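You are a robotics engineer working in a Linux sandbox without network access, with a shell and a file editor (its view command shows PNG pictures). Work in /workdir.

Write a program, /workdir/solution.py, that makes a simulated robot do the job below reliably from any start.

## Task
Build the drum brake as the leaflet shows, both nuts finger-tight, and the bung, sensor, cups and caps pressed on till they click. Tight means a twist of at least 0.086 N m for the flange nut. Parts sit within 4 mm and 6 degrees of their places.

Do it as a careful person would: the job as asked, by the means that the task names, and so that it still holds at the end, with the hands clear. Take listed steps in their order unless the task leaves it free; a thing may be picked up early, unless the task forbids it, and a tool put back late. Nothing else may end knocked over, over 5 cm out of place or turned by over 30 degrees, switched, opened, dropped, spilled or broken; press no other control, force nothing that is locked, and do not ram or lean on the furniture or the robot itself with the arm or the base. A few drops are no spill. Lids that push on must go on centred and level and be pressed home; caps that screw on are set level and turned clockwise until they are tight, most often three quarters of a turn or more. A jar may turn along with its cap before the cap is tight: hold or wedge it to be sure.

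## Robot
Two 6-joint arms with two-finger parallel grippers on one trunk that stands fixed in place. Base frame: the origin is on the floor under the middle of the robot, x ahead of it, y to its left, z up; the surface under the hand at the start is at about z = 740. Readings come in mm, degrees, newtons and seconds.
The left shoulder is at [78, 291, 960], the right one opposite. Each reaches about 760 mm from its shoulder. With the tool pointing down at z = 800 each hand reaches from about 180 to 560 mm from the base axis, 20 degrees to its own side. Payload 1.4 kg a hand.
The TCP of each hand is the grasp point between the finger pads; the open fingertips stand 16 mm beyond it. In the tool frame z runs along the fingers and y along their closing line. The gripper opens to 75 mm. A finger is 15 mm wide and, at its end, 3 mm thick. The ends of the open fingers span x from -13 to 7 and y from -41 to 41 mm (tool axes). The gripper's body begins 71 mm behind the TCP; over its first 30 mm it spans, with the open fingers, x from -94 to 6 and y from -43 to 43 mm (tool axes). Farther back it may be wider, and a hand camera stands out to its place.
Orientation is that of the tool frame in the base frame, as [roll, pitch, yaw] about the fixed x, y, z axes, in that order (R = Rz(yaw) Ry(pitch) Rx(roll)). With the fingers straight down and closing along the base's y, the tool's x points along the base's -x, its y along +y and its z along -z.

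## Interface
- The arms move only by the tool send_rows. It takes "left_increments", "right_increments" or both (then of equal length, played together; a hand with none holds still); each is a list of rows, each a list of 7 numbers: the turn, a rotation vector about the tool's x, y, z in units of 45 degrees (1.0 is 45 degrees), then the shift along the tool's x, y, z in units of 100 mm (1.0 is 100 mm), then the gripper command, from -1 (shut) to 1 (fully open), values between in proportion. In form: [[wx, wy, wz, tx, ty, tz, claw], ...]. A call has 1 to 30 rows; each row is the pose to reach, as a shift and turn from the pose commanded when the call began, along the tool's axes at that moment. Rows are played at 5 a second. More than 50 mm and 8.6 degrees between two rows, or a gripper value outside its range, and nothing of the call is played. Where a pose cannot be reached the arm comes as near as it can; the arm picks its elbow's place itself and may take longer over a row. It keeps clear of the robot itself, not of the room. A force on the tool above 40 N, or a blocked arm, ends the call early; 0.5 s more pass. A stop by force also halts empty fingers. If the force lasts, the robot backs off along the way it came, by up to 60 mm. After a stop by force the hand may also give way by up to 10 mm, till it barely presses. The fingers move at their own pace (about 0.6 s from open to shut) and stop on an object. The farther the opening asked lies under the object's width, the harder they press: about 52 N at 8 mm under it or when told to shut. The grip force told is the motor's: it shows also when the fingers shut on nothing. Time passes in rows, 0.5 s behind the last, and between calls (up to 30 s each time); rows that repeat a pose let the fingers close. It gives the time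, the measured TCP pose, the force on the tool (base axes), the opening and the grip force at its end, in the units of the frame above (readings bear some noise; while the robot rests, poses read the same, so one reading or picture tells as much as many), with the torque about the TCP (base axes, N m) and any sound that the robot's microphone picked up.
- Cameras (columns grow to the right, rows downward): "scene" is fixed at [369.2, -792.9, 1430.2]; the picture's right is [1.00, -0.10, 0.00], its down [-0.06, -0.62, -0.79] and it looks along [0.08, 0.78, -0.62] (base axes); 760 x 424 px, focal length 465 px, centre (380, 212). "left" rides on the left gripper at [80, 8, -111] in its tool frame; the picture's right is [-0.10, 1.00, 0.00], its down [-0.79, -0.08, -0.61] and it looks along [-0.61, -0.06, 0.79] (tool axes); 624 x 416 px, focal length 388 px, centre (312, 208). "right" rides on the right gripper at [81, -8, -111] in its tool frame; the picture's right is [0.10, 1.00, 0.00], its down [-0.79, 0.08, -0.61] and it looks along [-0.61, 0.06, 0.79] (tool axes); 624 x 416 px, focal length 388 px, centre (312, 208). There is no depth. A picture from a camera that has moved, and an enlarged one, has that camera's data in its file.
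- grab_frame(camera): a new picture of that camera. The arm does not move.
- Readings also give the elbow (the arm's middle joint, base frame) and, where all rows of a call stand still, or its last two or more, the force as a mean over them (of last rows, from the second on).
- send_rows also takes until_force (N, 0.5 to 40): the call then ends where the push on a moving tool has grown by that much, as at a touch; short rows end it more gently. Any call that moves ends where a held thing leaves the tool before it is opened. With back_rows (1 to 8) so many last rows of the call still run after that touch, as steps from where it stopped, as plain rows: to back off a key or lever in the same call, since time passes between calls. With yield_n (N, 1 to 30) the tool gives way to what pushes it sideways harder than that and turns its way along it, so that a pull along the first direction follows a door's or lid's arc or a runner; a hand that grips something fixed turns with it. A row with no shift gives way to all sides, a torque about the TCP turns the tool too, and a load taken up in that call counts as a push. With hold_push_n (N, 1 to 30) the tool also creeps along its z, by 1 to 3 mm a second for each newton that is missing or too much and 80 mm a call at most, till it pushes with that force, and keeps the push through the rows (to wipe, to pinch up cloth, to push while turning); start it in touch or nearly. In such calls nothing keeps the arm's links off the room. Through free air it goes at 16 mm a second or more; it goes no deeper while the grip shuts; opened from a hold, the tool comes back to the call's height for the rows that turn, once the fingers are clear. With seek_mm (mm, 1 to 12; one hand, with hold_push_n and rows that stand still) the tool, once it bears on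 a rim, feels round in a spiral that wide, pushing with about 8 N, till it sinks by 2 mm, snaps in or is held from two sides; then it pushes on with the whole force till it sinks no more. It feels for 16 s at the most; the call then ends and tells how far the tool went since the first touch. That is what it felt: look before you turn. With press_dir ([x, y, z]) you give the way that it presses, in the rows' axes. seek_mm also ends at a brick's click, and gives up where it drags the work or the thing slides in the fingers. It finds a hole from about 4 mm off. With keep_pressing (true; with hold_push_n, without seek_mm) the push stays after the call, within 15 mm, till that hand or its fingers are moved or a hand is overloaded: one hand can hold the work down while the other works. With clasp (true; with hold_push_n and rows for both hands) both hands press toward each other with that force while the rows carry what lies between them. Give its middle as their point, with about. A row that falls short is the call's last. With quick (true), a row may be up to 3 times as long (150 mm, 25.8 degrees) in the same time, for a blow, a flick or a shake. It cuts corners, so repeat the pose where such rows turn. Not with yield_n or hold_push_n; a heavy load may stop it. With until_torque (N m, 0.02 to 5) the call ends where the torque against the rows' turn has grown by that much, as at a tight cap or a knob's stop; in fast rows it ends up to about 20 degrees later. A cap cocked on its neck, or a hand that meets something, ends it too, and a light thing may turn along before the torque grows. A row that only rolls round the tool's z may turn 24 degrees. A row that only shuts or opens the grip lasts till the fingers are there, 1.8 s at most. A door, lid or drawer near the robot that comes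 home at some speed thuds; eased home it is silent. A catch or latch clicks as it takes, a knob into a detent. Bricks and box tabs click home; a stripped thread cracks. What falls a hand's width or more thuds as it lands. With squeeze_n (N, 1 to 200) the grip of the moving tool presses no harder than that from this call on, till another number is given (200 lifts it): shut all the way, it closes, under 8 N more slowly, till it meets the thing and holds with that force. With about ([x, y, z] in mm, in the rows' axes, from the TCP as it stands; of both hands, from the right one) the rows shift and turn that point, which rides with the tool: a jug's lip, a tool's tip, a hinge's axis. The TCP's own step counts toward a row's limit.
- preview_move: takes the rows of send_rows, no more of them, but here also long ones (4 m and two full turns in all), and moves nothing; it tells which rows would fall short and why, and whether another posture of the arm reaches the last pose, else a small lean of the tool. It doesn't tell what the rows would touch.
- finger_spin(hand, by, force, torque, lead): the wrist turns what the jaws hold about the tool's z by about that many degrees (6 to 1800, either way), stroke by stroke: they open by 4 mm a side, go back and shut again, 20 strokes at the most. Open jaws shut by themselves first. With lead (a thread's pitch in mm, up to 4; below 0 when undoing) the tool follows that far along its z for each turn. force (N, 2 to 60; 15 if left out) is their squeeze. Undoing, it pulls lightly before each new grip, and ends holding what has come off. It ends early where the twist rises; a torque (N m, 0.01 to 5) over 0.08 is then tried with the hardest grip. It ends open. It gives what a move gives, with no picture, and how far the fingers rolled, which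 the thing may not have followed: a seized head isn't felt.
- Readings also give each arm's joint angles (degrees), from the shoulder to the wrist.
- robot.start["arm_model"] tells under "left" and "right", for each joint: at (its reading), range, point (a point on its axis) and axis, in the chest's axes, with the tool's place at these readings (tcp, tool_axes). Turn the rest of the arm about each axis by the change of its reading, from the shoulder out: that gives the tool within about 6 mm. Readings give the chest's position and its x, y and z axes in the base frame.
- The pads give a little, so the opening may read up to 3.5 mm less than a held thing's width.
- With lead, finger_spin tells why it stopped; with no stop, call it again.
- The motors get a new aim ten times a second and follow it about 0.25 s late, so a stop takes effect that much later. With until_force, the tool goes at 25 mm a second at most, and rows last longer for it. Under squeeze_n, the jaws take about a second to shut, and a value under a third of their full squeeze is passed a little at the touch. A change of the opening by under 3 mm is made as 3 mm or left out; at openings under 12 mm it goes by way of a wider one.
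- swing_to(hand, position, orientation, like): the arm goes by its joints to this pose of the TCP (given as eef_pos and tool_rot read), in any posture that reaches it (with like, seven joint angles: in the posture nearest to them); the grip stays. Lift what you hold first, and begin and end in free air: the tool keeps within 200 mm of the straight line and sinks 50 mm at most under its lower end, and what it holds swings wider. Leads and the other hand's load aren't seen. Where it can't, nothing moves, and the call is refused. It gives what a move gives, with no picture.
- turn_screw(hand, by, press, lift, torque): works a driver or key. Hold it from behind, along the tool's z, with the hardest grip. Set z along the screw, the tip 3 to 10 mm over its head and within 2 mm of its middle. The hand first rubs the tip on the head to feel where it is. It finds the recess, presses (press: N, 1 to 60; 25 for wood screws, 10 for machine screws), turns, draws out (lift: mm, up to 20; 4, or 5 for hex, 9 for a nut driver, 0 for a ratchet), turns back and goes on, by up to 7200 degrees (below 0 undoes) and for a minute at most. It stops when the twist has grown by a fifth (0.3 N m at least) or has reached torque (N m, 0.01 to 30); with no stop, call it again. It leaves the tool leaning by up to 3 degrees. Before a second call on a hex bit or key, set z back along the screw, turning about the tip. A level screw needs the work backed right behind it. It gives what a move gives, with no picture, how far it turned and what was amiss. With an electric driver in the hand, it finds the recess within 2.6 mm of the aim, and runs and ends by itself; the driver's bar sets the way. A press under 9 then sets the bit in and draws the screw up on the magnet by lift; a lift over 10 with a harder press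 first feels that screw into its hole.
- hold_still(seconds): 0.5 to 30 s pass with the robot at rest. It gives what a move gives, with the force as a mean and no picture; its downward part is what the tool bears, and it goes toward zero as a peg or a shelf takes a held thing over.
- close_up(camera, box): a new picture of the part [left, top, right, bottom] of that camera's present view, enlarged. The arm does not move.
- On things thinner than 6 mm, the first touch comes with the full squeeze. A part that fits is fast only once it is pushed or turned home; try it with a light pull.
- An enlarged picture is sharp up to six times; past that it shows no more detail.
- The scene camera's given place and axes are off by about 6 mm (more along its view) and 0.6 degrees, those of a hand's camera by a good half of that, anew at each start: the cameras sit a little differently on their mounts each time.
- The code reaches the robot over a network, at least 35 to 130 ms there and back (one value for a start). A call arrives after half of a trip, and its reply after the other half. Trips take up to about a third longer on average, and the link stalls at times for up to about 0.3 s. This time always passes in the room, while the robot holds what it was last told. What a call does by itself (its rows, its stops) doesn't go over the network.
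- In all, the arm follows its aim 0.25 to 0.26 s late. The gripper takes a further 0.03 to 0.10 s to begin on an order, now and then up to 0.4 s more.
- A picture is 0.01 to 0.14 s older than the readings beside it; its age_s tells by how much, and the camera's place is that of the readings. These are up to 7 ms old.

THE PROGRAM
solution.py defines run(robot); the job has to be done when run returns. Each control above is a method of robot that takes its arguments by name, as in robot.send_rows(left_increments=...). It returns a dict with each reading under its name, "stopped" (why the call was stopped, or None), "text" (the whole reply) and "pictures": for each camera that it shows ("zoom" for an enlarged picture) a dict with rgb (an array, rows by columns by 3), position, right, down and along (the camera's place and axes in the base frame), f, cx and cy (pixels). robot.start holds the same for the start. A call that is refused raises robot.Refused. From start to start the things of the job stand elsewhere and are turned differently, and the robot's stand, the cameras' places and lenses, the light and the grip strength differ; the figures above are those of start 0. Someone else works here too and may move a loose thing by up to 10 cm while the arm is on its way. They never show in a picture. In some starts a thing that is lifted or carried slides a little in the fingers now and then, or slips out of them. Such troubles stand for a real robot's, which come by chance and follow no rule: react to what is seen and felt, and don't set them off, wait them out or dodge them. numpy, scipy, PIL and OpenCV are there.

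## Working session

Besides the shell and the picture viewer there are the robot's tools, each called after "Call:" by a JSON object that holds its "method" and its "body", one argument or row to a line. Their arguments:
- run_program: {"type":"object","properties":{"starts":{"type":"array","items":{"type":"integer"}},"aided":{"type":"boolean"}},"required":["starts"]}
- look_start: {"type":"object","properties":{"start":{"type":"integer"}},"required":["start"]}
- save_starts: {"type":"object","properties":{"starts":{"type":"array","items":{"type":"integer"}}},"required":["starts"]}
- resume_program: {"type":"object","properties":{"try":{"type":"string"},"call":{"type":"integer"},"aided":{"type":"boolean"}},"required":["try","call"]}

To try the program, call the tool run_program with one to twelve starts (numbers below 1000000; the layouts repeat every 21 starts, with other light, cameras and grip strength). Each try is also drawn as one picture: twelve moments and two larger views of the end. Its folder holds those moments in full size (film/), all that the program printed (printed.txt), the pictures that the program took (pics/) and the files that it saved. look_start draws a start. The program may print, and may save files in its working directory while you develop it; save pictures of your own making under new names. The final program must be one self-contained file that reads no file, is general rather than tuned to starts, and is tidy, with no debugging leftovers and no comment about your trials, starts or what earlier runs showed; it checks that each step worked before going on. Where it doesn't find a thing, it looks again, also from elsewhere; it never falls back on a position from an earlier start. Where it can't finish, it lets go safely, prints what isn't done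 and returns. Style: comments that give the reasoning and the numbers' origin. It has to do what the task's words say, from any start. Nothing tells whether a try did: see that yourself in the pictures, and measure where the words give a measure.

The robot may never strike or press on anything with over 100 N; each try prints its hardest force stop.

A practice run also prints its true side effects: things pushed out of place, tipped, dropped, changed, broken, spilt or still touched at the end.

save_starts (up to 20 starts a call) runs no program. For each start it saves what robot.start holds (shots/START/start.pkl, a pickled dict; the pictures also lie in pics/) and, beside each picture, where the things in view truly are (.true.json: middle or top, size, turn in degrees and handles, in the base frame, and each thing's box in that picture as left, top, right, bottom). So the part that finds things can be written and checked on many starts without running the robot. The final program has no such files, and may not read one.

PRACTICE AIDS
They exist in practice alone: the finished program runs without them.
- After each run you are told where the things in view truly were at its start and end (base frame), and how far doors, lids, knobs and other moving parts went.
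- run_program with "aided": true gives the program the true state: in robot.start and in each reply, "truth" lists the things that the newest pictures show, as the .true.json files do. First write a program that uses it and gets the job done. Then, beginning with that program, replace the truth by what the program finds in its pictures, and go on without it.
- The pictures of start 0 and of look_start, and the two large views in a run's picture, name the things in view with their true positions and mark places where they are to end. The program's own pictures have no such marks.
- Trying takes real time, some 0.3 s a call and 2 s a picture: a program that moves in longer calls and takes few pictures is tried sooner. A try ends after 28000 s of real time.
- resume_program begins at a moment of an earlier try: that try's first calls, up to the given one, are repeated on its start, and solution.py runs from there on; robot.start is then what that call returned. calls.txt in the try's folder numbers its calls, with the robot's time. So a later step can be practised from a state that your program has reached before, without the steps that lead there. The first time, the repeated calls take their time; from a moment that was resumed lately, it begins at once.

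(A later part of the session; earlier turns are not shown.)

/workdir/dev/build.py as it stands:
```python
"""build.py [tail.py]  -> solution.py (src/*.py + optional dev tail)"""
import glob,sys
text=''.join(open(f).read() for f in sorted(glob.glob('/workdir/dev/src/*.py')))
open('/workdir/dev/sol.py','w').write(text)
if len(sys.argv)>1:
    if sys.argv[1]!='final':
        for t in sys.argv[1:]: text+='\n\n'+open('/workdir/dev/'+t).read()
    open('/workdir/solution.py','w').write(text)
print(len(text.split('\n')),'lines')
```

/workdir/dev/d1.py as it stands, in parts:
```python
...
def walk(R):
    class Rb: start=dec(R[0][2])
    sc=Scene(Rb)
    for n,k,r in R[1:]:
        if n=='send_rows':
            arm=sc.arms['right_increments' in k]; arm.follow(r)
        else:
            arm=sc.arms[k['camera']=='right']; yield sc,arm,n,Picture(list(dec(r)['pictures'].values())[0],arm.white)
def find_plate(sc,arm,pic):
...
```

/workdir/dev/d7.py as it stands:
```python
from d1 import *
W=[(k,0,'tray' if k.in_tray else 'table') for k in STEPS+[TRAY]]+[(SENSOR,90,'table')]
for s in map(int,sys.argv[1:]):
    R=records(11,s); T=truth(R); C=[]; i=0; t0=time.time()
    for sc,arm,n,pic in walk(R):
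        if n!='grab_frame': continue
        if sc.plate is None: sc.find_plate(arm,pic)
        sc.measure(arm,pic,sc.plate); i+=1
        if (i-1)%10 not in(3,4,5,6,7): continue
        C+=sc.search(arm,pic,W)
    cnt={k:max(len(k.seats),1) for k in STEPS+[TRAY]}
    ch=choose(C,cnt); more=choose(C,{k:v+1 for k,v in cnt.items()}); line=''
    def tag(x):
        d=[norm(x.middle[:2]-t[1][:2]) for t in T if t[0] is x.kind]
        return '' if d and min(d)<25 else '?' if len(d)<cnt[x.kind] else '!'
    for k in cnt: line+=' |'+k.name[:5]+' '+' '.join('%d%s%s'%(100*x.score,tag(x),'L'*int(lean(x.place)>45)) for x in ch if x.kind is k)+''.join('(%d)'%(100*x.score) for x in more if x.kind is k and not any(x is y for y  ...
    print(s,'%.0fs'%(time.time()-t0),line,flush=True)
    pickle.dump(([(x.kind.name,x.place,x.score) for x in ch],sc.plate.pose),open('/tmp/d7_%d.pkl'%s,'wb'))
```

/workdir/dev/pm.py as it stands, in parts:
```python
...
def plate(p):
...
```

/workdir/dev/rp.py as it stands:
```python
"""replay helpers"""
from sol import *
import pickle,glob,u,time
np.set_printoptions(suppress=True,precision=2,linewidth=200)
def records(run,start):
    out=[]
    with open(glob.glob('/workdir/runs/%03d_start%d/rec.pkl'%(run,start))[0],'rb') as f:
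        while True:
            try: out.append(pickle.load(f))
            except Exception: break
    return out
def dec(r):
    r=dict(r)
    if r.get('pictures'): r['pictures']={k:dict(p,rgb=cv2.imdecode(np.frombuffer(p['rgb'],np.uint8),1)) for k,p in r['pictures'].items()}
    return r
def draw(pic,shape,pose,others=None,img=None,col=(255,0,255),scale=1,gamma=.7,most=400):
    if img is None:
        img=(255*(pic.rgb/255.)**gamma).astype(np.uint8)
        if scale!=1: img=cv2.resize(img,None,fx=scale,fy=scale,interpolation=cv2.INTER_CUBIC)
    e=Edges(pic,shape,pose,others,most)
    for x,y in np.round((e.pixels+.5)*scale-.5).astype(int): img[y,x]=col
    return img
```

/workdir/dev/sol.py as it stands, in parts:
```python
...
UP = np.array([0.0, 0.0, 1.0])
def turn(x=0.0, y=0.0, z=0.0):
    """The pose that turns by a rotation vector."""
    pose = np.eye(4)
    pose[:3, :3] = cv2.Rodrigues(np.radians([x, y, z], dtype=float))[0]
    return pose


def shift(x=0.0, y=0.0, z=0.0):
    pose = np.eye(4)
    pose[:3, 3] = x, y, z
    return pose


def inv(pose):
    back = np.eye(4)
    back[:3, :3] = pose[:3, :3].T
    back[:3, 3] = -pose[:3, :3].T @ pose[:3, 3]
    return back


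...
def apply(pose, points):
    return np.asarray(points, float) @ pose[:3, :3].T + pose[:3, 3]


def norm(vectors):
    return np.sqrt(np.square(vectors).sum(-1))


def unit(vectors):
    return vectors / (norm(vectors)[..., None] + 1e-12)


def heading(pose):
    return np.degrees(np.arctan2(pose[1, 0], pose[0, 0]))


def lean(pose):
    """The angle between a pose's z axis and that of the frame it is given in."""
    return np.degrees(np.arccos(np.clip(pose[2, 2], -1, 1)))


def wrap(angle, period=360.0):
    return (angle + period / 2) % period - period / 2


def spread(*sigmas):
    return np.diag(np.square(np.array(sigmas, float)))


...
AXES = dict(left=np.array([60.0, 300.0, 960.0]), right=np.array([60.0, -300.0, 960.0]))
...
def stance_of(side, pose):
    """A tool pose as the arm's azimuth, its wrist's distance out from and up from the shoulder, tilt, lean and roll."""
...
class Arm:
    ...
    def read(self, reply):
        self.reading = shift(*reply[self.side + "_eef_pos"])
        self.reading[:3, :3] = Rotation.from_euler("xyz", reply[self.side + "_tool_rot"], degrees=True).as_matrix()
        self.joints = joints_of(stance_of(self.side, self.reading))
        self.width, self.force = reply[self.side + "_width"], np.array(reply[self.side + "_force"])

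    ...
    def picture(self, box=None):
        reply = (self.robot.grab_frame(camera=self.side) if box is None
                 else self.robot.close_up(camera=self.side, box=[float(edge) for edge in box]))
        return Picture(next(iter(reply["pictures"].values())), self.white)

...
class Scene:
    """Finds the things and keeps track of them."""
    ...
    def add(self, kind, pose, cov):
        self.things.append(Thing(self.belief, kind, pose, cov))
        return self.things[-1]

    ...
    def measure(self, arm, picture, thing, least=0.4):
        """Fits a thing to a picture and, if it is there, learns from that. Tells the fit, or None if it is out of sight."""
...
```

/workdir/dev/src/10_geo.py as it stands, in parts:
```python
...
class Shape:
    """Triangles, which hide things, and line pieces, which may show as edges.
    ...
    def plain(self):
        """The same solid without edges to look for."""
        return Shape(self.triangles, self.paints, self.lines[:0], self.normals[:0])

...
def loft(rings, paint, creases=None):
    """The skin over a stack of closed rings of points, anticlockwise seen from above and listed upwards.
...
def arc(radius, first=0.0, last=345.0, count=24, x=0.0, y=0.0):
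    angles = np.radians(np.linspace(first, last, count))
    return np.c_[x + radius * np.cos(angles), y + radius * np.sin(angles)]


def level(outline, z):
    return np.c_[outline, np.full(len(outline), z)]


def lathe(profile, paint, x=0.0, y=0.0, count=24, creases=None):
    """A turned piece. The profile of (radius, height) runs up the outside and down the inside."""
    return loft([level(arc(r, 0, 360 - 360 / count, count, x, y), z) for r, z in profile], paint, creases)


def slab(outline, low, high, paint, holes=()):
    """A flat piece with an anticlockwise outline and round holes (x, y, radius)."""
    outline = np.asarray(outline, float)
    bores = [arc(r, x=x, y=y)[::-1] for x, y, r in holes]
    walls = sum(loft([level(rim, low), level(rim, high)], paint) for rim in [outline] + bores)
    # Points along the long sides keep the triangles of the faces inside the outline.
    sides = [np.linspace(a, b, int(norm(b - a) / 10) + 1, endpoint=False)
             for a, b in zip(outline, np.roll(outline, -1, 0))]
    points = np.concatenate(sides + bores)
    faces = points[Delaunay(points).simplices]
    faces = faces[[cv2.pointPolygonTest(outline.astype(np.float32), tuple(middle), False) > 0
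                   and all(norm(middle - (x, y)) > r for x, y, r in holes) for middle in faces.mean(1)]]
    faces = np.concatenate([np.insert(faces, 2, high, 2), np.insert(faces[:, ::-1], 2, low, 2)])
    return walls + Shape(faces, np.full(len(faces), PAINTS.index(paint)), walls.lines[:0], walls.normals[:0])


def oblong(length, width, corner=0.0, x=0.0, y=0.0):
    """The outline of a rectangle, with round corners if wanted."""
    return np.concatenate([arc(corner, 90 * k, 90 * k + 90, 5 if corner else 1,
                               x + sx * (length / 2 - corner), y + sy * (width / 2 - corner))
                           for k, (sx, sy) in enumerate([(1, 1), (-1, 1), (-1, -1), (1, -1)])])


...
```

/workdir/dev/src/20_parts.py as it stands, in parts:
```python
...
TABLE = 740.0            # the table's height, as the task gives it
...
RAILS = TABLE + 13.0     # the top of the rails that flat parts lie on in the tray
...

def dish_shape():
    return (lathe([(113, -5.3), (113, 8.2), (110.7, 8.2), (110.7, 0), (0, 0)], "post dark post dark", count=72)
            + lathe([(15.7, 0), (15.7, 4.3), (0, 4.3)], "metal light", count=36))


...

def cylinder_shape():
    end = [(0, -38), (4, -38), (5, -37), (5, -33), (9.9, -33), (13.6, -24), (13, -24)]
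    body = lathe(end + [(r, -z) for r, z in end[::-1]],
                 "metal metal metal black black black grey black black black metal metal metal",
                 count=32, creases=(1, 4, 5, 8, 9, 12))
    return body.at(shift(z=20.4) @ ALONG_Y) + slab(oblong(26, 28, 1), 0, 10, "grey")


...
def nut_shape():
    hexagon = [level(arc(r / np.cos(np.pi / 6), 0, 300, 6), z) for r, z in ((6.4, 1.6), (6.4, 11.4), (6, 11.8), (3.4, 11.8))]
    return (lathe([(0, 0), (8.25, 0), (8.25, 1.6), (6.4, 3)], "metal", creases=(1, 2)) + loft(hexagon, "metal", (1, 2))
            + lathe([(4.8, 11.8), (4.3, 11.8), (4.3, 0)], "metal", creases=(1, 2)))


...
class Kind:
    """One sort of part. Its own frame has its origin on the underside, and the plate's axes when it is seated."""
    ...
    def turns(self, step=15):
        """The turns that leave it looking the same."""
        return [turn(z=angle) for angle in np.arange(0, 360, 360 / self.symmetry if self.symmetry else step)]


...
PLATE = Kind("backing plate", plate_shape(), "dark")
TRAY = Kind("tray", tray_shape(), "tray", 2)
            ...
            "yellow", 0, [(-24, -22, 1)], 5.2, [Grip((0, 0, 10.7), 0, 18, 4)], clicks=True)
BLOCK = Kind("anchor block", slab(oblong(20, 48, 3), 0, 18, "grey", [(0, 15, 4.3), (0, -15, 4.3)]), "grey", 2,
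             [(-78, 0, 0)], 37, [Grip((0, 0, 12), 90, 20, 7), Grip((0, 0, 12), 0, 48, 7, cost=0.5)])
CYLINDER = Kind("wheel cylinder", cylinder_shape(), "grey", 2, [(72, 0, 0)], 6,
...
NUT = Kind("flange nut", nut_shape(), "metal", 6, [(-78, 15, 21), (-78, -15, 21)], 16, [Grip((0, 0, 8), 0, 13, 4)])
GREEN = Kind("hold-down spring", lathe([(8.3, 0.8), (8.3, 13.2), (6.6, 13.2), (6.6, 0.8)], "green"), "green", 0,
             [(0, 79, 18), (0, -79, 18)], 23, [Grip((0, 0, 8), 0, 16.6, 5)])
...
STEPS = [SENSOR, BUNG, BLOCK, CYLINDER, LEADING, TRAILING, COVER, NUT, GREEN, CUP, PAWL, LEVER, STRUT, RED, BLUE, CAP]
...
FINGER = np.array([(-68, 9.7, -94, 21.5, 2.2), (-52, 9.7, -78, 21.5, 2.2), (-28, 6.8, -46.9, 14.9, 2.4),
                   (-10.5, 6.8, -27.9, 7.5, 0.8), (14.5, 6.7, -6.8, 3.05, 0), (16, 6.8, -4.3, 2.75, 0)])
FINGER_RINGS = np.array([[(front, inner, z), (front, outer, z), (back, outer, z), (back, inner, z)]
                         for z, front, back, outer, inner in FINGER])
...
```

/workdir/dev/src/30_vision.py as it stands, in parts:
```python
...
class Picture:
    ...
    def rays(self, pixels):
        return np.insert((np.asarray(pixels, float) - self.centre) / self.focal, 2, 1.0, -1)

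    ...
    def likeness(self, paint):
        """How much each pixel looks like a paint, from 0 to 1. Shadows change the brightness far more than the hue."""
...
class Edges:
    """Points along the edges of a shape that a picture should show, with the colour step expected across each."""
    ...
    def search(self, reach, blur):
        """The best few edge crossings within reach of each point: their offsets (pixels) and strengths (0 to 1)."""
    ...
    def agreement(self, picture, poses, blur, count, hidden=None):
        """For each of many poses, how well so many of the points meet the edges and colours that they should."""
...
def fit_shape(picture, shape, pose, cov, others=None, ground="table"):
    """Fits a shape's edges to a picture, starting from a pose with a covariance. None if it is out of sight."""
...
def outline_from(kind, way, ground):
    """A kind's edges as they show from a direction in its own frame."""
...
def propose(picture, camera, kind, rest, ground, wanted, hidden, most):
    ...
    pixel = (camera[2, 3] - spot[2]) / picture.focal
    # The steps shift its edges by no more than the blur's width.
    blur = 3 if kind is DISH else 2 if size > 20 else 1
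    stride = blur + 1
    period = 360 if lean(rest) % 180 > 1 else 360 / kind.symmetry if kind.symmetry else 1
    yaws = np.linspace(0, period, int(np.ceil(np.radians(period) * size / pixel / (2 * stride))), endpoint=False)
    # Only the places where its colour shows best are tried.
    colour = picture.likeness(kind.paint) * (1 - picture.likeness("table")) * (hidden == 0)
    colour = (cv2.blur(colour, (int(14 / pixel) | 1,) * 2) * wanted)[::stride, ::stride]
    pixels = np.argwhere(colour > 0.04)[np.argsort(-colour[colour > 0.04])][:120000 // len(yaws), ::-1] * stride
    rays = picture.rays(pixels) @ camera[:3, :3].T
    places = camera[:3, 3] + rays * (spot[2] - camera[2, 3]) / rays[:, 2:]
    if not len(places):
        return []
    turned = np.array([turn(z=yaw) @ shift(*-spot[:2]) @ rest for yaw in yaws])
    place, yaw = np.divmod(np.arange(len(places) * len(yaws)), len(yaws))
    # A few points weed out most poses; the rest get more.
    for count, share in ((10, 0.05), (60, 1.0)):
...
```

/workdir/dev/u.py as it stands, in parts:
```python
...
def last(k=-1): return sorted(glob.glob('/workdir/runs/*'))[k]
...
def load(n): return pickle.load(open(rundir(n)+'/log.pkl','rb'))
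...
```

View /workdir/v/a.png

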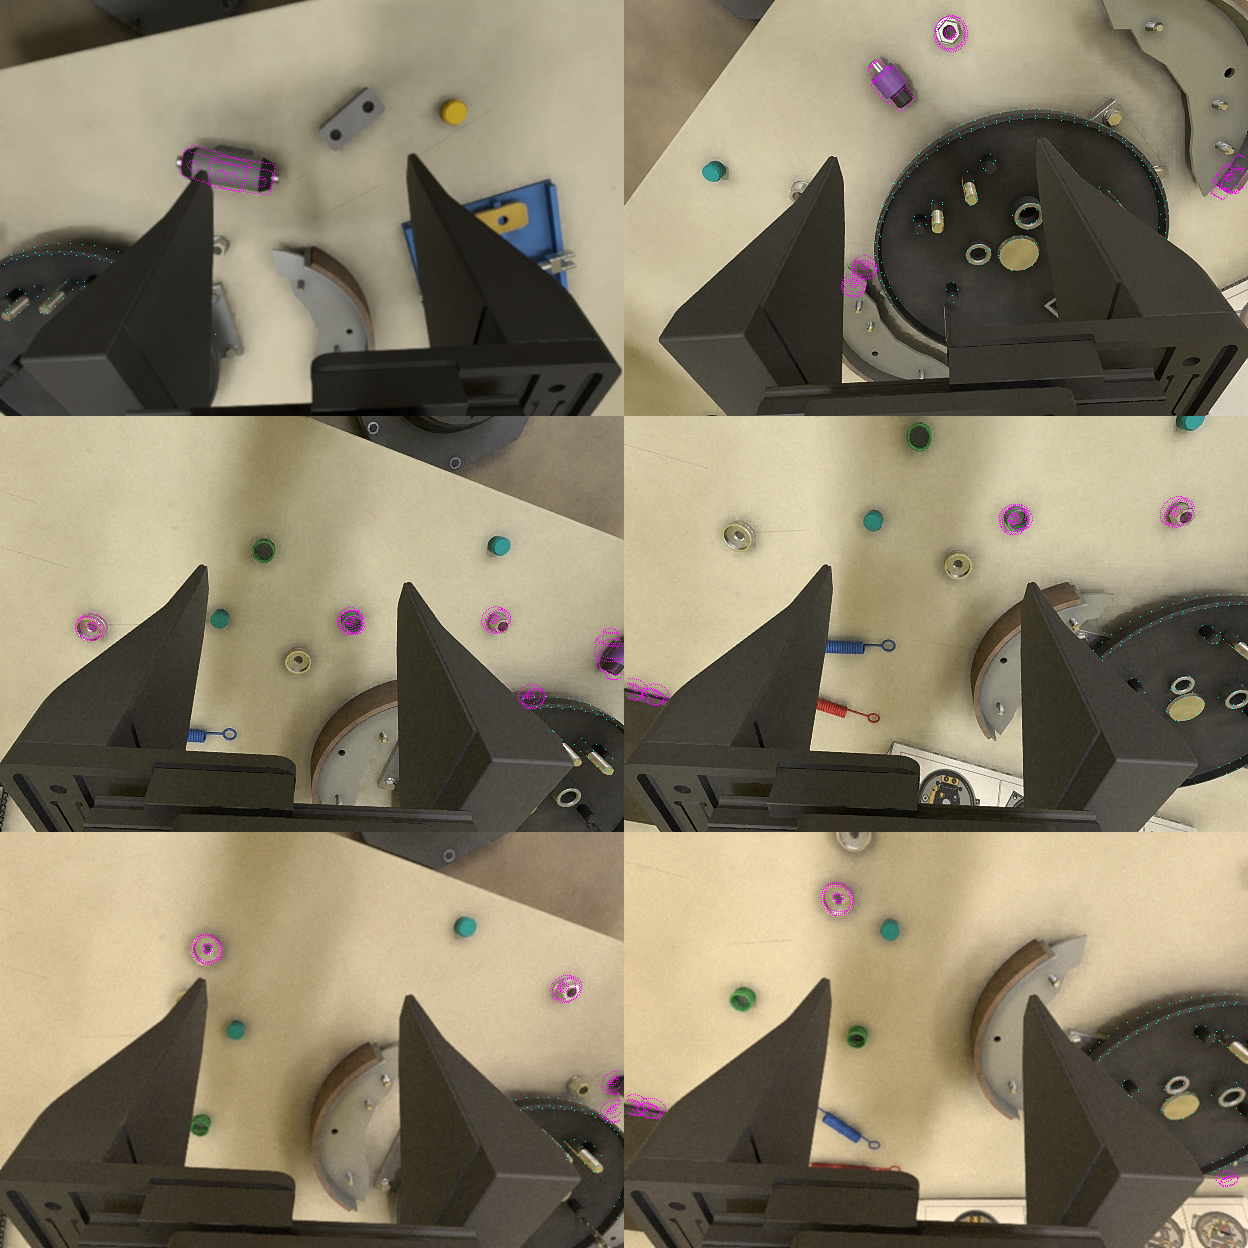

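```bash
cd /workdir/dev; cat > t.py <<'E'
from d1 import *
i=0
for sc,arm,n,pic in walk(records(11,5)):
    if n!='grab_frame': continue
    if sc.plate is None: sc.find_plate(arm,pic)
    f=sc.measure(arm,pic,sc.plate)
    if i==4: break
    i+=1
cam=arm.camera
ray=cam[:3,:3]@pic.rays([351,119]); p=cam[:3,3]+ray*(758-cam[2,3])/ray[2]
P=shift(p[0],p[1],740)@turn(z=30)
f=fit_shape(pic,BLOCK.shape,inv(cam)@P,spread(2,2,2,1,1,5)); print(f.quality,(cam@f.pose)[:3,3],heading(cam@f.pose))
P=cam@f.pose
way=np.round(2.5*unit((cam[:3,3]-P[:3,3])@P[:3,:3])).astype(int); print(way)
e=outline_from(BLOCK,tuple(way),'table'); print(len(e),[e.agreement(pic,f.pose[None],b,c) for b in (1,2) for c in(10,60)], Edges(pic,BLOCK.shape,f.pose).agreement(pic,f.pose[None],1.,200))
print(e.points[::12],e.paints[::12].T,e.steps[::12,0],e.telling[::12].T)
E
python3 t.py
```

```text
0.6322300502673427 [369.9  302.18 740.52] 30.087444124487043
[0 0 2]
118 [array([0.42]), array([0.21]), array([0.44]), array([0.23])] [0.62]
[[  9.6   22.4   18.  ]
 [ -9.99  21.07  18.  ]
 [-10.    -0.74  18.  ]
 [ -9.56 -22.46  18.  ]
 [ 10.   -21.01  18.  ]
 [ 10.     0.81  18.  ]
 [ -4.2   15.76   0.  ]
 [ -2.74  11.73  18.  ]
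 [  3.02 -18.06   0.  ]
 [ -3.15 -17.9   18.  ]] [[0 0 0 0 0 0 0 0 0 0]
 [4 4 4 4 4 4 4 4 4 4]] [-0.64 -0.64 -0.64 -0.64 -0.64 -0.64 -0.64 -0.64 -0.64 -0.64] [[ True  True  True  True  True  True  True  True  True  True]
 [ True  True  True  True  True  True False  True False  True]]
```

```bash
cd /workdir/dev; python3 - <<'E'
p='src/20_parts.py'; s=open(p).read()
s=s.replace('''def dish_shape():''','''def shade(radius, y=0.0):
    """The darkness at the bottom of a deep hole."""
    return lathe([(radius, 0.3), (0, 0.3)], "dark", y=y).plain()


def dish_shape():''')
s=s.replace('''            + lathe([(4.8, 11.8), (4.3, 11.8), (4.3, 0)], "metal", creases=(1, 2)))''','''            + lathe([(4.8, 11.8), (4.3, 11.8), (4.3, 0)], "metal", creases=(1,)) + shade(4.3))''')
s=s.replace('''BLOCK = Kind("anchor block", slab(oblong(20, 48, 3), 0, 18, "grey", [(0, 15, 4.3), (0, -15, 4.3)]), "grey", 2,
             [(-78, 0, 0)], 37,''','''BLOCK = Kind("anchor block", block_shape(), "grey", 2, [(-78, 0, 0)], 37,
            ''')
s=s.replace('''def cylinder_shape():''','''def block_shape():
    bores = [lathe([(4.3, 18), (4.3, 0), (0, 0)], "dark", y=y, creases=(0,)) for y in (-15, 15)]
    body = slab(oblong(20, 48, 3), 0, 18, "grey", [(0, 15, 4.35), (0, -15, 4.35)])
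    outside = np.abs(body.lines[..., 0]).max(1) + np.abs(body.lines[..., 1]).max(1) // 20 * 5 > 4.5
    return Shape(body.triangles, body.paints, body.lines[outside], body.normals[outside]) + sum(bores)


def cylinder_shape():''') if 0 else s
s=s.replace('''BLOCK = Kind("anchor block", block_shape(), "grey", 2, [(-78, 0, 0)], 37,
            ''','''BLOCK = Kind("anchor block", slab(oblong(20, 48, 3), 0, 18, "grey", [(0, 15, 4.3), (0, -15, 4.3)], "dark"), "grey", 2,
             [(-78, 0, 0)], 37,''')
s=s.replace('''(6.6, 13.2), (6.6, 0.8)], "green"), "green", 0,''','''(6.6, 13.2), (6.6, 0.8)], "green") + shade(6.6), "green", 0,''')
s=s.replace('''def shade(radius, y=0.0):
    """The darkness at the bottom of a deep hole."""
    return lathe([(radius, 0.3), (0, 0.3)], "dark", y=y).plain()
''','''def shade(radius):
    """The darkness at the bottom of a deep hole."""
    return lathe([(radius, 0.8), (0, 0.8)], "dark").plain()
''')
open(p,'w').write(s)
p='src/10_geo.py'; s=open(p).read()
s=s.replace('''def slab(outline, low, high, paint, holes=()):
    """A flat piece with an anticlockwise outline and round holes (x, y, radius)."""''','''def slab(outline, low, high, paint, holes=(), depths=None):
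    """A flat piece with an anticlockwise outline and round holes (x, y, radius), whose depths may have another paint."""''')
s=s.replace('''    walls = sum(loft([level(rim, low), level(rim, high)], paint) for rim in [outline] + bores)
''','''    walls = loft([level(outline, low), level(outline, high)], paint)
    for hole in holes:
        walls += (lathe([(hole[2], high), (hole[2], low), (0, low)], depths, *hole[:2], creases=(0,)) if depths
                  else lathe([(hole[2], high), (hole[2], low)], paint, *hole[:2]))
''')
s=s.replace("bores = [arc(r, x=x, y=y)[::-1] for x, y, r in holes]","bores = [arc(r, x=x, y=y) for x, y, r in holes]")
open(p,'w').write(s)
p='src/30_vision.py'; s=open(p).read()
s=s.replace('''    colour = (cv2.blur(colour, (int(14 / pixel) | 1,) * 2) * wanted)[::stride, ::stride]
''','''    colour = cv2.blur(colour, (int(14 / pixel) | 1,) * 2) * wanted
    if kind.paint == "metal":   # next to no colour at all, so the open table around it has to tell
        around = cv2.blur(np.maximum(picture.likeness("table"), hidden * 0.6), (int(50 / pixel) | 1,) * 2)
        colour *= around > 0.35
    colour = colour[::stride, ::stride]
''')
s=s.replace("np.argwhere(colour > 0.04)[np.argsort(-colour[colour > 0.04])]","np.argwhere(colour > 0.03)[np.argsort(-colour[colour > 0.03])]")
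open(p,'w').write(s)
E
python3 - <<'E'
p='/workdir/dev/d7.py'; s=open(p).read()
s=s.replace('''        if n!='grab_frame': continue
''','''        if n!='grab_frame':
            if (i-1)%10 in(3,4,5,6,7): C+=sc.search(arm,pic,[w for w in W if w[0].size<22])
            continue
''').replace("C+=sc.search(arm,pic,W)","C+=sc.search(arm,pic,[w for w in W if w[0].size>=22])")
open(p,'w').write(s)
E
python3 build.py; (OMP_NUM_THREADS=1 timeout 560 python3 d7.py 0 1 2 3 4 5 > /tmp/o1 2>&1 &  OMP_NUM_THREADS=1 timeout 560 python3 d7.py 6 7 8 9 10 >/tmp/o2 2>&1; wait); cat /tmp/o1 /tmp/o2 | cut -c1-400
```

```text
1096 lines
0 71s  |senso 59? |bung 88? |ancho 85(50) |wheel 70(35) |leadi 74 |trail 70 |cover 93(51) |flang 94? 84(53) |hold- 82 78(49) |sprin 89 82(55) |pawl 70 |handb 53 |strut 52 |red s 68 |blue  68 |pivot 78 75 |tray 54?(50)
1 69s  |senso 73?(35) |bung 80? |ancho 81(39) |wheel 66(39) |leadi 78 |trail 71 |cover 79(51) |flang 88 82?(60) |hold- 82 79(55) |sprin 89 62(58) |pawl 71 |handb 67(53) |strut 53 |red s 74 |blue  62(38) |pivot 76 73? |tray 58?(49)
2 66s  |senso 61? |bung 85? |ancho 75(46) |wheel 74 |leadi 76 |trail 73 |cover 75 |flang 95 86?(51) |hold- 82 82 |sprin 90 84(55) |pawl 67 |handb 53 |strut 53 |red s 75 |blue  71 |pivot 81 77?(36) |tray 40?
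3 68s  |senso 63? |bung 62? |ancho 82(45) |wheel 63(41) |leadi 52 |trail 52(46) |cover 86 |flang 77 63?(53) |hold- 70 59 |sprin 56! 62(53) |pawl 68 |handb 71 |strut 56 |red s 58 |blue  56(40) |pivot 65 55 |tray 49?(46)
4 65s  |senso 80?(66) |bung 79? |ancho 87 |wheel 73 |leadi 64 |trail 66 |cover 54 |flang 93? 85(68) |hold- 80 80 |sprin 86 64(58) |pawl 71 |handb 55(49) |strut 55 |red s 68 |blue  56(46) |pivot 78 65(61) |tray 55?(47)
5 64s  |senso 72 |bung 73 |ancho 82 |wheel 70 |leadi 70 |trail 65 |cover 58(36) |flang 104 98(60) |hold- 81 78(35) |sprin 76 58(50) |pawl 69 |handb 59 |strut 48 |red s 68 |blue  62 |pivot 79 73 |tray 48?(45)
6 69s  |senso 76?(37) |bung  MISSING |ancho 88(50) |wheel 81(38) |leadi 65 |trail 69 |cover 51 |flang 95 93(68) |hold- 81! 82 |sprin 88 91(54) |pawl 69 |handb 70 |strut 55 |red s 74 |blue  63 |pivot 75 73 |tray 39?
7 69s  |senso 78?(73) |bung 82? |ancho 92(37) |wheel 76(44) |leadi 79 |trail 69 |cover 57(45) |flang 91? 91(64) |hold- 84 82(43) |sprin 86 67(51) |pawl 71 |handb 55 |strut 53 |red s 75 |blue  72 |pivot 81 74 |tray 54?(53)
8 71s  |senso 68? |bung 80? |ancho 90(68) |wheel 64(37) |leadi 68 |trail 68 |cover 54(43) |flang 100? 93(59) |hold- 87 77(50) |sprin 95 88(61) |pawl 68 |handb 57 |strut 50 |red s 73 |blue  89 |pivot 81 77? |tray 53?(48)
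9 69s  |senso 69? |bung 91?(41) |ancho 91(54) |wheel 78 |leadi 77 |trail 65 |cover 89 |flang 92 90?(63) |hold- 81 75 |sprin 92 86(57) |pawl 78 |handb 60 |strut 53 |red s 80 |blue  67(35) |pivot 80 79? |tray 61?(55)
10 69s  |senso 40L |bung 87 |ancho 52(38) |wheel 69 |leadi 65(59) |trail 55! |cover 85 |flang 86 75(54) |hold- 73 70 |sprin 61 59(58) |pawl 68 |handb 67 |strut 49 |red s 69 |blue  75 |pivot 70 61? |tray 50?(37)
```

```bash
cd /workdir/dev; cat > src/60_plan.py <<'E'


# ---------------------------------------------------------------- choosing a grasp

FINGER_SIDE = np.array([(x, 0, z) for z, x in np.r_[FINGER[:, (0, 1)], FINGER[::-1, (0, 2)]]])
# The gripper's body and the camera on its bracket, as the scene camera shows them, with 4 mm to spare.
HAND_BOXES = [np.array([(x, y, z) for x in xs for y in (-half, half) for z in zs], float)
              for xs, half, zs in (((-98, 12), 69, (-94, -53)), ((-48, 104), 24, (-144, -104)), ((-85, 0), 45, (-240, -90)))]


@lru_cache(maxsize=None)
def hand_pieces(shut, opened):
    """Convex hulls round the half of the hand at y > 0, while it opens from one width to another."""
    fingers = [np.concatenate([FINGER_RINGS[some].reshape(-1, 3) + (0, width / 2, 0) for width in (shut, opened)])
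               for some in (slice(3, 6), slice(2, 4), slice(0, 3))]
    return [(points, np.unique(ConvexHull(points).equations.round(6), axis=0)) for points in fingers + HAND_BOXES]


def clearance(tool, points, shut, opened):
    """The gap between the hand and the table or the points. Heights are known best, so 2 mm less of it will do there."""
    points = apply(inv(tool), points - 2 * UP)
    points[:, 1] = np.abs(points[:, 1])
    gap = 6.0
    for corners, planes in hand_pieces(shut, opened):
        near = points[((points > corners.min(0) - gap) & (points < corners.max(0) + gap)).all(1)]
        lowest = apply(tool, np.r_[corners, corners * (1, -1, 1)])[:, 2].min()
        gap = min(gap, lowest - TABLE + 2, (near @ planes[:, :3].T + planes[:, 3]).max(1).min(initial=gap))
    return gap


@dataclass
class Grasp:
    grip: Grip
    tool: np.ndarray   # in the part's frame
    cost: float

    @property
    def opening(self):
        return max(self.grip.width + 8, 14)   # under 12 mm, the fingers would go by way of a wider opening


@lru_cache(maxsize=None)
def grasps_of(kind):
    """Each grip from both sides, with the tool tilted about the closing line: so the arm reaches much farther."""
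    grasps = []
    for grip in kind.grips:
        for tilt in range(-45, 61, 5):
            tilted = turn(y=180 - tilt)
            a = apply(tilted, FINGER_SIDE)
            b, height = np.roll(a, -1, 0), a[:, 2].min() + grip.sink
            cut = (a[:, 2] > height) != (b[:, 2] > height)
            ends = a[cut, 0] + (height - a[cut, 2]) / (b - a)[cut, 2] * (b - a)[cut, 0]
            middle = np.clip(ends.mean(), a[a[:, 2].argmin(), 0] - 5, a[a[:, 2].argmin(), 0] + 5)
            for side in (0,) if kind.symmetry != 1 else (0, 180):
                for swing in grip.swings:
                    tool = shift(*grip.point) @ turn(z=grip.yaw + side) @ turn(x=swing) @ shift(-middle, 0, -height) @ tilted
                    grasps.append(Grasp(grip, tool, grip.cost + (tilt / 35) ** 2 + (swing / 20) ** 2))
    return [grasp for grasp in grasps if kind is not NUT or lean(grasp.tool) > 179]


@dataclass
class Plan:
    cost: float
    arm: Arm
    grasp: Grasp
    first: np.ndarray   # the turns of the part's frame that the grasp goes with, where it lies and where it is to go
    last: np.ndarray
    slide: np.ndarray   # the way out from under the plate's rim


class Site:
    """One end of a part's way, with what is near it."""

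    def __init__(self, scene, thing, place):
        self.place, self.kind = place, thing.kind
        middle = apply(place, thing.kind.middle)
        points = np.concatenate([apply(other.place, other.kind.shape.cloud) for other in scene.things if other is not thing])
        self.points = points[norm(points[:, :2] - middle[:2]) < 150 + thing.kind.size]
        self.own = apply(place, thing.kind.shape.cloud)
        self.slides = [np.zeros(3)]
        if self.own[:, 2].min() < RAILS - 3:
            away = (middle - scene.plate.pose[:3, 3]) * (1, 1, 0)
            self.slides = [slide for slide in np.outer((0, 8, 16, 28, 45), unit(away))
                           if norm((self.own + slide - scene.plate.pose[:3, 3])[:, :2]).min() > 116]

    def options(self, arm, grasp):
        """The turns under which the arm can take this grasp here, the easiest first: (strain, turn)."""
        found = []
        for turned in self.kind.turns():
            tool = self.place @ turned @ grasp.tool
            # A tipped round part is taken with the closing line level.
            if lean(self.place) % 180 < 1 or abs(tool[2, 1]) < 0.05:
                found.append((arm.strain(tool), turned))
        return sorted((one for one in found if one[0] < np.inf), key=lambda one: one[0])

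    def best(self, options, grasp):
        """The cheapest of these options that leaves room for the hand on its way in and out: (cost, turn, slide)."""
        best = np.inf, None, None
        for strain, turned in options:
            tool = self.place @ turned @ grasp.tool
            if strain >= best[0] or clearance(tool, self.own, grasp.opening, grasp.opening + 0.1) < 2:
                continue
            here = clearance(tool, self.points, grasp.grip.width, grasp.opening)
            for slide in self.slides if here > 1.5 else ():
                gap = min(here, *(clearance(shift(*slide + lift * UP) @ tool, self.points, grasp.grip.width, grasp.opening)
                                  for lift in (1, 10, 22, 36)))
                cost = strain + norm(slide) / 20 + max(4.5 - gap, 0) ** 2 / 2
                if gap > 1.5 and cost < best[0]:
                    best = cost, turned, slide
                if gap >= here:
                    break
        return best


def plan_move(scene, thing, first, last, arms):
    """The best plan to take a thing from one place to another with one grasp, or None."""
    sites, tries = [Site(scene, thing, place) for place in (first, last)], []
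    for arm in arms:
        for grasp in grasps_of(thing.kind):
            picks = sites[0].options(arm, grasp)
            puts = picks and sites[1].options(arm, grasp)
            if puts:
                tries.append((grasp.cost + picks[0][0] + puts[0][0], arm, grasp, picks, puts))
    best = None
    for least, arm, grasp, picks, puts in sorted(tries, key=lambda one: one[0]):
        if best and least >= best.cost:
            break
        put = sites[1].best(puts, grasp)
        pick = sites[0].best(picks, grasp) if put[0] < np.inf else put
        cost = grasp.cost + pick[0] + put[0]
        if cost < (best.cost if best else np.inf):
            best = Plan(cost, arm, grasp, pick[1], put[1], pick[2])
    return best
E
python3 build.py; cat > p4.py <<'E'
# plan all parts on the detected layouts
from d1 import *
K={k.name:k for k in STEPS+[TRAY]}
for s in map(int,sys.argv[1:]):
    ch,P=pickle.load(open('/tmp/d7_%d.pkl'%s,'rb'))
    class Rb: start=dec(records(11,s)[0][2])
    sc=Scene(Rb); sc.plate=sc.add(PLATE,P,np.eye(6))
    for n,p,a in ch: sc.add(K[n],p,np.eye(6))
    t0=time.time(); line=''
    for k in STEPS:
        for seat in k.seats:
            ts=[t for t in sc.things if t.kind is k and t.seat is None]
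            if not ts: line+=' |'+k.name[:5]+' missing'; continue
            t=ts[0]; goal=P@shift(*seat)
            p=plan_move(sc,t,t.pose,goal,sc.arms)
            if p: 
                a=stance_of(p.arm.side,t.pose@p.first@p.grasp.tool); b=stance_of(p.arm.side,goal@p.last@p.grasp.tool)
                line+=' |%s %s %.1f t%d r%d>%d'%(k.name[:5],p.arm.side[0],p.cost,round(180-lean(p.grasp.tool)),a[5],b[5])+(' slide%d'%norm(p.slide) if norm(p.slide) else '')
            else: line+=' |%s NONE(%d,%d,%d)'%(k.name[:5],*t.pose[:2,3],heading(t.pose))
            t.pose=goal; t.seat=seat
    print(s,'%.0fs'%(time.time()-t0),line,flush=True)
E
(OMP_NUM_THREADS=1 timeout 560 python3 p4.py 0 1 2 3 4 5 > /tmp/o1 2>&1 &  OMP_NUM_THREADS=1 timeout 560 python3 p4.py 6 7 8 9 10 >/tmp/o2 2>&1; wait); cat /tmp/o1 /tmp/o2 | cut -c1-700
```

```text
1229 lines
0 13s  |senso NONE(422,41,0) |bung l 1.4 t20 r-1>1 |ancho l 1.0 t10 r-60>-55 |wheel l 6.9 t41 r98>-67 |leadi l 1.0 t15 r9>28 |trail r 3.0 t20 r-37>-37 slide27 |cover NONE(561,361,5) |flang l 3.0 t0 r41>-83 |flang NONE(434,89,29) |hold- NONE(592,-249,0) |hold- r 2.9 t30 r6>63 |sprin r 2.7 t50 r-5>15 |sprin r 1.6 t30 r-4>30 |pawl l 2.5 t40 r25>-36 |handb l 5.2 t45 r10>-39 |strut l 3.3 t26 r-89>-60 |red s r 4.7 t50 r-1>-27 |blue  r 3.2 t25 r-31>-38 |pivot l 2.8 t40 r4>50 |pivot l 1.7 t40 r-2>1
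1 12s  |senso l 0.2 t15 r3>-2 |bung l 1.1 t20 r7>2 |ancho l 0.8 t5 r55>-53 |wheel l 4.2 t19 r-67>108 |leadi l 1.9 t10 r27>28 slide15 |trail r 3.2 t20 r-51>-37 slide27 |cover NONE(541,406,-1) |flang l 2.6 t0 r-4>29 |flang l 2.7 t0 r-17>-79 |hold- NONE(623,-239,0) |hold- r 2.8 t30 r-5>62 |sprin r 2.7 t50 r-3>14 |sprin r 1.6 t30 r2>30 |pawl l 1.6 t35 r17>-36 |handb l 2.8 t45 r15>-24 |strut l 3.2 t23 r-106>-62 |red s NONE(759,-263,3) |blue  r 4.5 t45 r-9>-36 |pivot r 2.8 t50 r2>5 |pivot l 1.5 t40 r-3>1
2 14s  |senso l 0.4 t15 r38>-1 |bung l 1.1 t20 r0>2 |ancho l 0.9 t5 r-64>-52 |wheel l 3.9 t23 r63>108 |leadi l 1.4 t15 r-1>30 slide7 |trail r 4.1 t20 r-58>-37 slide44 |cover NONE(562,377,18) |flang l 2.5 t0 r0>29 |flang l 3.1 t0 r-60>-78 |hold- l 1.8 t25 r4>-70 |hold- r 2.5 t30 r-3>63 |sprin l 2.5 t40 r-4>-37 |sprin r 1.6 t30 r3>30 |pawl l 2.8 t35 r23>-52 |handb l 4.5 t45 r17>-38 |strut l 2.4 t23 r-81>-61 |red s r 4.9 t45 r27>-28 |blue  r 2.9 t25 r3>-38 |pivot l 2.4 t35 r5>51 |pivot l 1.5 t40 r-5>2
3 13s  |senso l 0.2 t15 r2>-2 |bung l 1.1 t20 r2>2 |ancho l 0.8 t0 r-58>-51 |wheel l 3.7 t23 r-72>107 |leadi l 3.3 t15 r-13>29 slide44 |trail r 1.3 t20 r-13>-37 |cover NONE(448,365,1) |flang l 2.3 t0 r-19>29 |flang l 4.1 t0 r-86>-79 |hold- NONE(542,-349,0) |hold- r 2.7 t30 r-5>62 |sprin r 2.7 t50 r-3>14 |sprin r 1.6 t30 r-1>30 |pawl l 0.9 t20 r54>-7 |handb l 1.5 t35 r20>-25 |strut l 2.7 t19 r-97>-60 |red s r 4.9 t50 r1>-27 |blue  r 4.8 t40 r-33>-37 |pivot l 2.4 t35 r0>51 |pivot r 2.9 t45 r6>-40
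4 9s  |senso l 0.2 t15 r-6>-2 |bung l 1.1 t20 r1>2 |ancho l 1.3 t5 r83>-53 |wheel l 4.2 t23 r-73>108 |leadi l 2.5 t30 r-3>29 slide15 |trail r 1.5 t25 r-11>-37 |cover NONE(514,374,27) |flang l 6.1 t0 r-101>29 |flang l 2.8 t0 r-27>-79 |hold- NONE(508,-257,0) |hold- r 3.0 t30 r0>63 |sprin l 2.4 t40 r-6>-37 |sprin r 1.6 t30 r0>31 |pawl l 1.8 t30 r29>-53 |handb l 2.6 t40 r24>-40 |strut l 2.3 t23 r-73>-61 |red s r 4.7 t50 r-4>-27 |blue  r 4.6 t40 r-28>-36 |pivot l 2.5 t35 r3>51 |pivot l 1.5 t40 r0>1
5 12s  |senso r 0.8 t30 r6>4 |bung l 1.1 t20 r0>2 |ancho l 0.8 t5 r-55>-53 |wheel l 4.2 t23 r66>107 |leadi l 1.0 t15 r8>29 |trail r 1.4 t20 r-24>-38 |cover NONE(479,398,7) |flang l 2.7 t0 r-19>29 |flang l 3.0 t0 r51>-79 |hold- NONE(408,-312,0) |hold- r 2.3 t30 r5>62 |sprin r 3.2 t40 r-37>16 |sprin r 1.4 t25 r-6>45 |pawl l 1.0 t25 r25>-37 |handb l 1.7 t35 r22>-25 |strut l 2.8 t16 r76>111 |red s r 5.1 t50 r12>-28 |blue  r 3.0 t25 r26>-39 |pivot l 2.5 t35 r6>51 |pivot l 1.5 t40 r-2>1
6 9s  |senso l 0.2 t15 r5>-2 |bung missing |ancho l 0.8 t5 r-58>-53 |wheel l 4.2 t23 r-66>107 |leadi l 1.0 t15 r5>29 |trail r 1.7 t25 r-27>-37 |cover NONE(429,411,0) |flang l 2.8 t0 r-25>-82 |flang l 2.8 t0 r14>-79 |hold- NONE(542,-277,0) |hold- r 3.6 t35 r-7>63 |sprin r 2.7 t50 r2>15 |sprin r 1.6 t30 r6>31 |pawl l 1.0 t25 r32>-22 |handb l 1.4 t35 r29>-11 |strut l 2.6 t16 r65>111 |red s r 6.2 t50 r-26>-26 |blue  r 3.9 t40 r-3>-36 |pivot l 2.5 t35 r-2>51 |pivot r 3.8 t50 r-10>-37
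7 11s  |senso l 0.2 t15 r4>-2 |bung l 1.1 t20 r5>2 |ancho l 1.1 t5 r-72>-53 |wheel l 4.2 t23 r-70>108 |leadi l 1.0 t15 r8>29 |trail r 1.6 t20 r-43>-37 |cover NONE(476,377,34) |flang l 2.8 t0 r23>-82 |flang r 7.5 t0 r68>-94 |hold- NONE(543,-262,0) |hold- r 2.2 t30 r-6>62 |sprin l 3.7 t50 r4>-35 |sprin r 1.4 t25 r4>45 |pawl l 1.4 t25 r49>-37 |handb l 2.2 t35 r44>-25 |strut l 2.2 t23 r-68>-62 |red s r 4.4 t45 r-9>-29 |blue  r 3.7 t35 r-22>-38 |pivot l 2.5 t35 r-1>51 |pivot r 2.9 t45 r-4>-40
8 9s  |senso l 0.3 t15 r21>-2 |bung l 1.1 t20 r-5>2 |ancho l 1.0 t5 r-72>-53 |wheel l 4.1 t23 r59>107 |leadi l 1.0 t15 r5>29 |trail r 1.3 t20 r-8>-38 |cover NONE(447,374,16) |flang l 3.6 t0 r-87>29 |flang l 2.8 t0 r-22>-79 |hold- NONE(615,-262,0) |hold- r 2.1 t30 r0>62 |sprin r 2.5 t40 r2>15 |sprin r 1.3 t25 r-4>45 |pawl l 1.2 t25 r35>-37 |handb l 1.8 t35 r47>-11 |strut l 2.6 t23 r-84>-62 |red s r 4.9 t50 r-5>-28 |blue  r 2.9 t25 r-16>-39 |pivot l 2.5 t35 r5>51 |pivot l 1.5 t40 r-1>1
9 11s  |senso l 0.9 t30 r17>-2 |bung l 1.3 t20 r-5>1 |ancho l 1.0 t5 r61>-54 |wheel l 5.6 t23 r78>107 |leadi l 2.0 t15 r28>29 slide15 |trail r 1.3 t20 r-17>-37 |cover NONE(554,349,33) |flang l 2.8 t0 r-11>-83 |flang l 2.9 t0 r6>89 |hold- NONE(451,-265,0) |hold- r 2.7 t30 r0>63 |sprin r 2.7 t50 r4>14 |sprin r 1.6 t30 r6>30 |pawl l 2.9 t35 r37>-53 |handb l 4.4 t45 r30>-39 |strut l 2.5 t28 r-64>-63 |red s r 4.6 t45 r0>-28 |blue  r 2.9 t25 r-7>-38 |pivot r 2.8 t50 r1>5 |pivot r 2.9 t45 r-6>-39
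10 12s  |senso r 6.1 t55 r111>3 |bung l 1.1 t20 r3>2 |ancho l 0.8 t0 r-61>-51 |wheel l 3.0 t23 r-42>107 |leadi l 1.0 t15 r6>29 |trail r 2.3 t20 r-56>-38 slide7 |cover NONE(530,366,18) |flang l 2.6 t0 r-52>29 |flang l 3.2 t0 r35>-78 |hold- l 2.4 t30 r-6>-72 |hold- r 2.2 t30 r6>62 |sprin r 2.7 t40 r-6>15 |sprin r 1.4 t25 r0>45 |pawl l 1.9 t30 r22>-53 |handb l 2.6 t40 r18>-40 |strut l 2.2 t19 r-78>-60 |red s r 4.4 t45 r-9>-29 |blue  r 2.9 t25 r10>-39 |pivot l 2.4 t35 r-3>51 |pivot r 2.9 t45 r-4>-40
```

```bash
cd /workdir/dev; python3 - <<'E'
from d1 import *
import json
for s in range(20):
    seen={}
    for f in glob.glob('/workdir/shots/%d/pics/*.true.json'%s):
        d=json.load(open(f)); d=d if isinstance(d,list) else d.get('things',d)
        for t in d: seen[(t['name'],tuple(t.get('centre',())))]=t
    out=[]
    for t in seen.values():
        c=np.array(t['centre'][:2]); r=[norm(c-a[:2]) for a in AXES.values()]; i=int(np.argmin(r))
        az=np.degrees(np.arctan2(*(c-list(AXES.values())[i][:2])[::-1]))
        if r[i]>640: out.append('%s %d yaw-az %d'%(t['name'][:12],r[i],wrap(t['yaw']-az,180)))
        if norm(c-(533,36))<140 and 'shoe' not in t['name']: out.append('NEAR %s %d'%(t['name'][:12],norm(c-(533,36))))
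    print(s,out)
E
```

```text
0 ['handbrake le 643 yaw-az -1', 'NEAR flange nut 123']
1 ['red return s 697 yaw-az -89']
2 ['handbrake le 657 yaw-az 7']
3 ['red return s 666 yaw-az -87']
4 ['NEAR flange nut 137']
5 ['red return s 667 yaw-az -73']
6 []
7 ['NEAR teal pivot c 130', 'NEAR flange nut 130']
8 ['red return s 671 yaw-az 82']
9 []
10 []
11 []
12 ['handbrake le 683 yaw-az -7', 'adjuster paw 649 yaw-az -8', 'NEAR flange nut 128']
13 ['NEAR flange nut 139']
14 ['NEAR flange nut 123']
15 []
16 ['red return s 700 yaw-az 59']
17 []
18 ['handbrake le 641 yaw-az 0']
19 ['NEAR teal pivot c 118']
```

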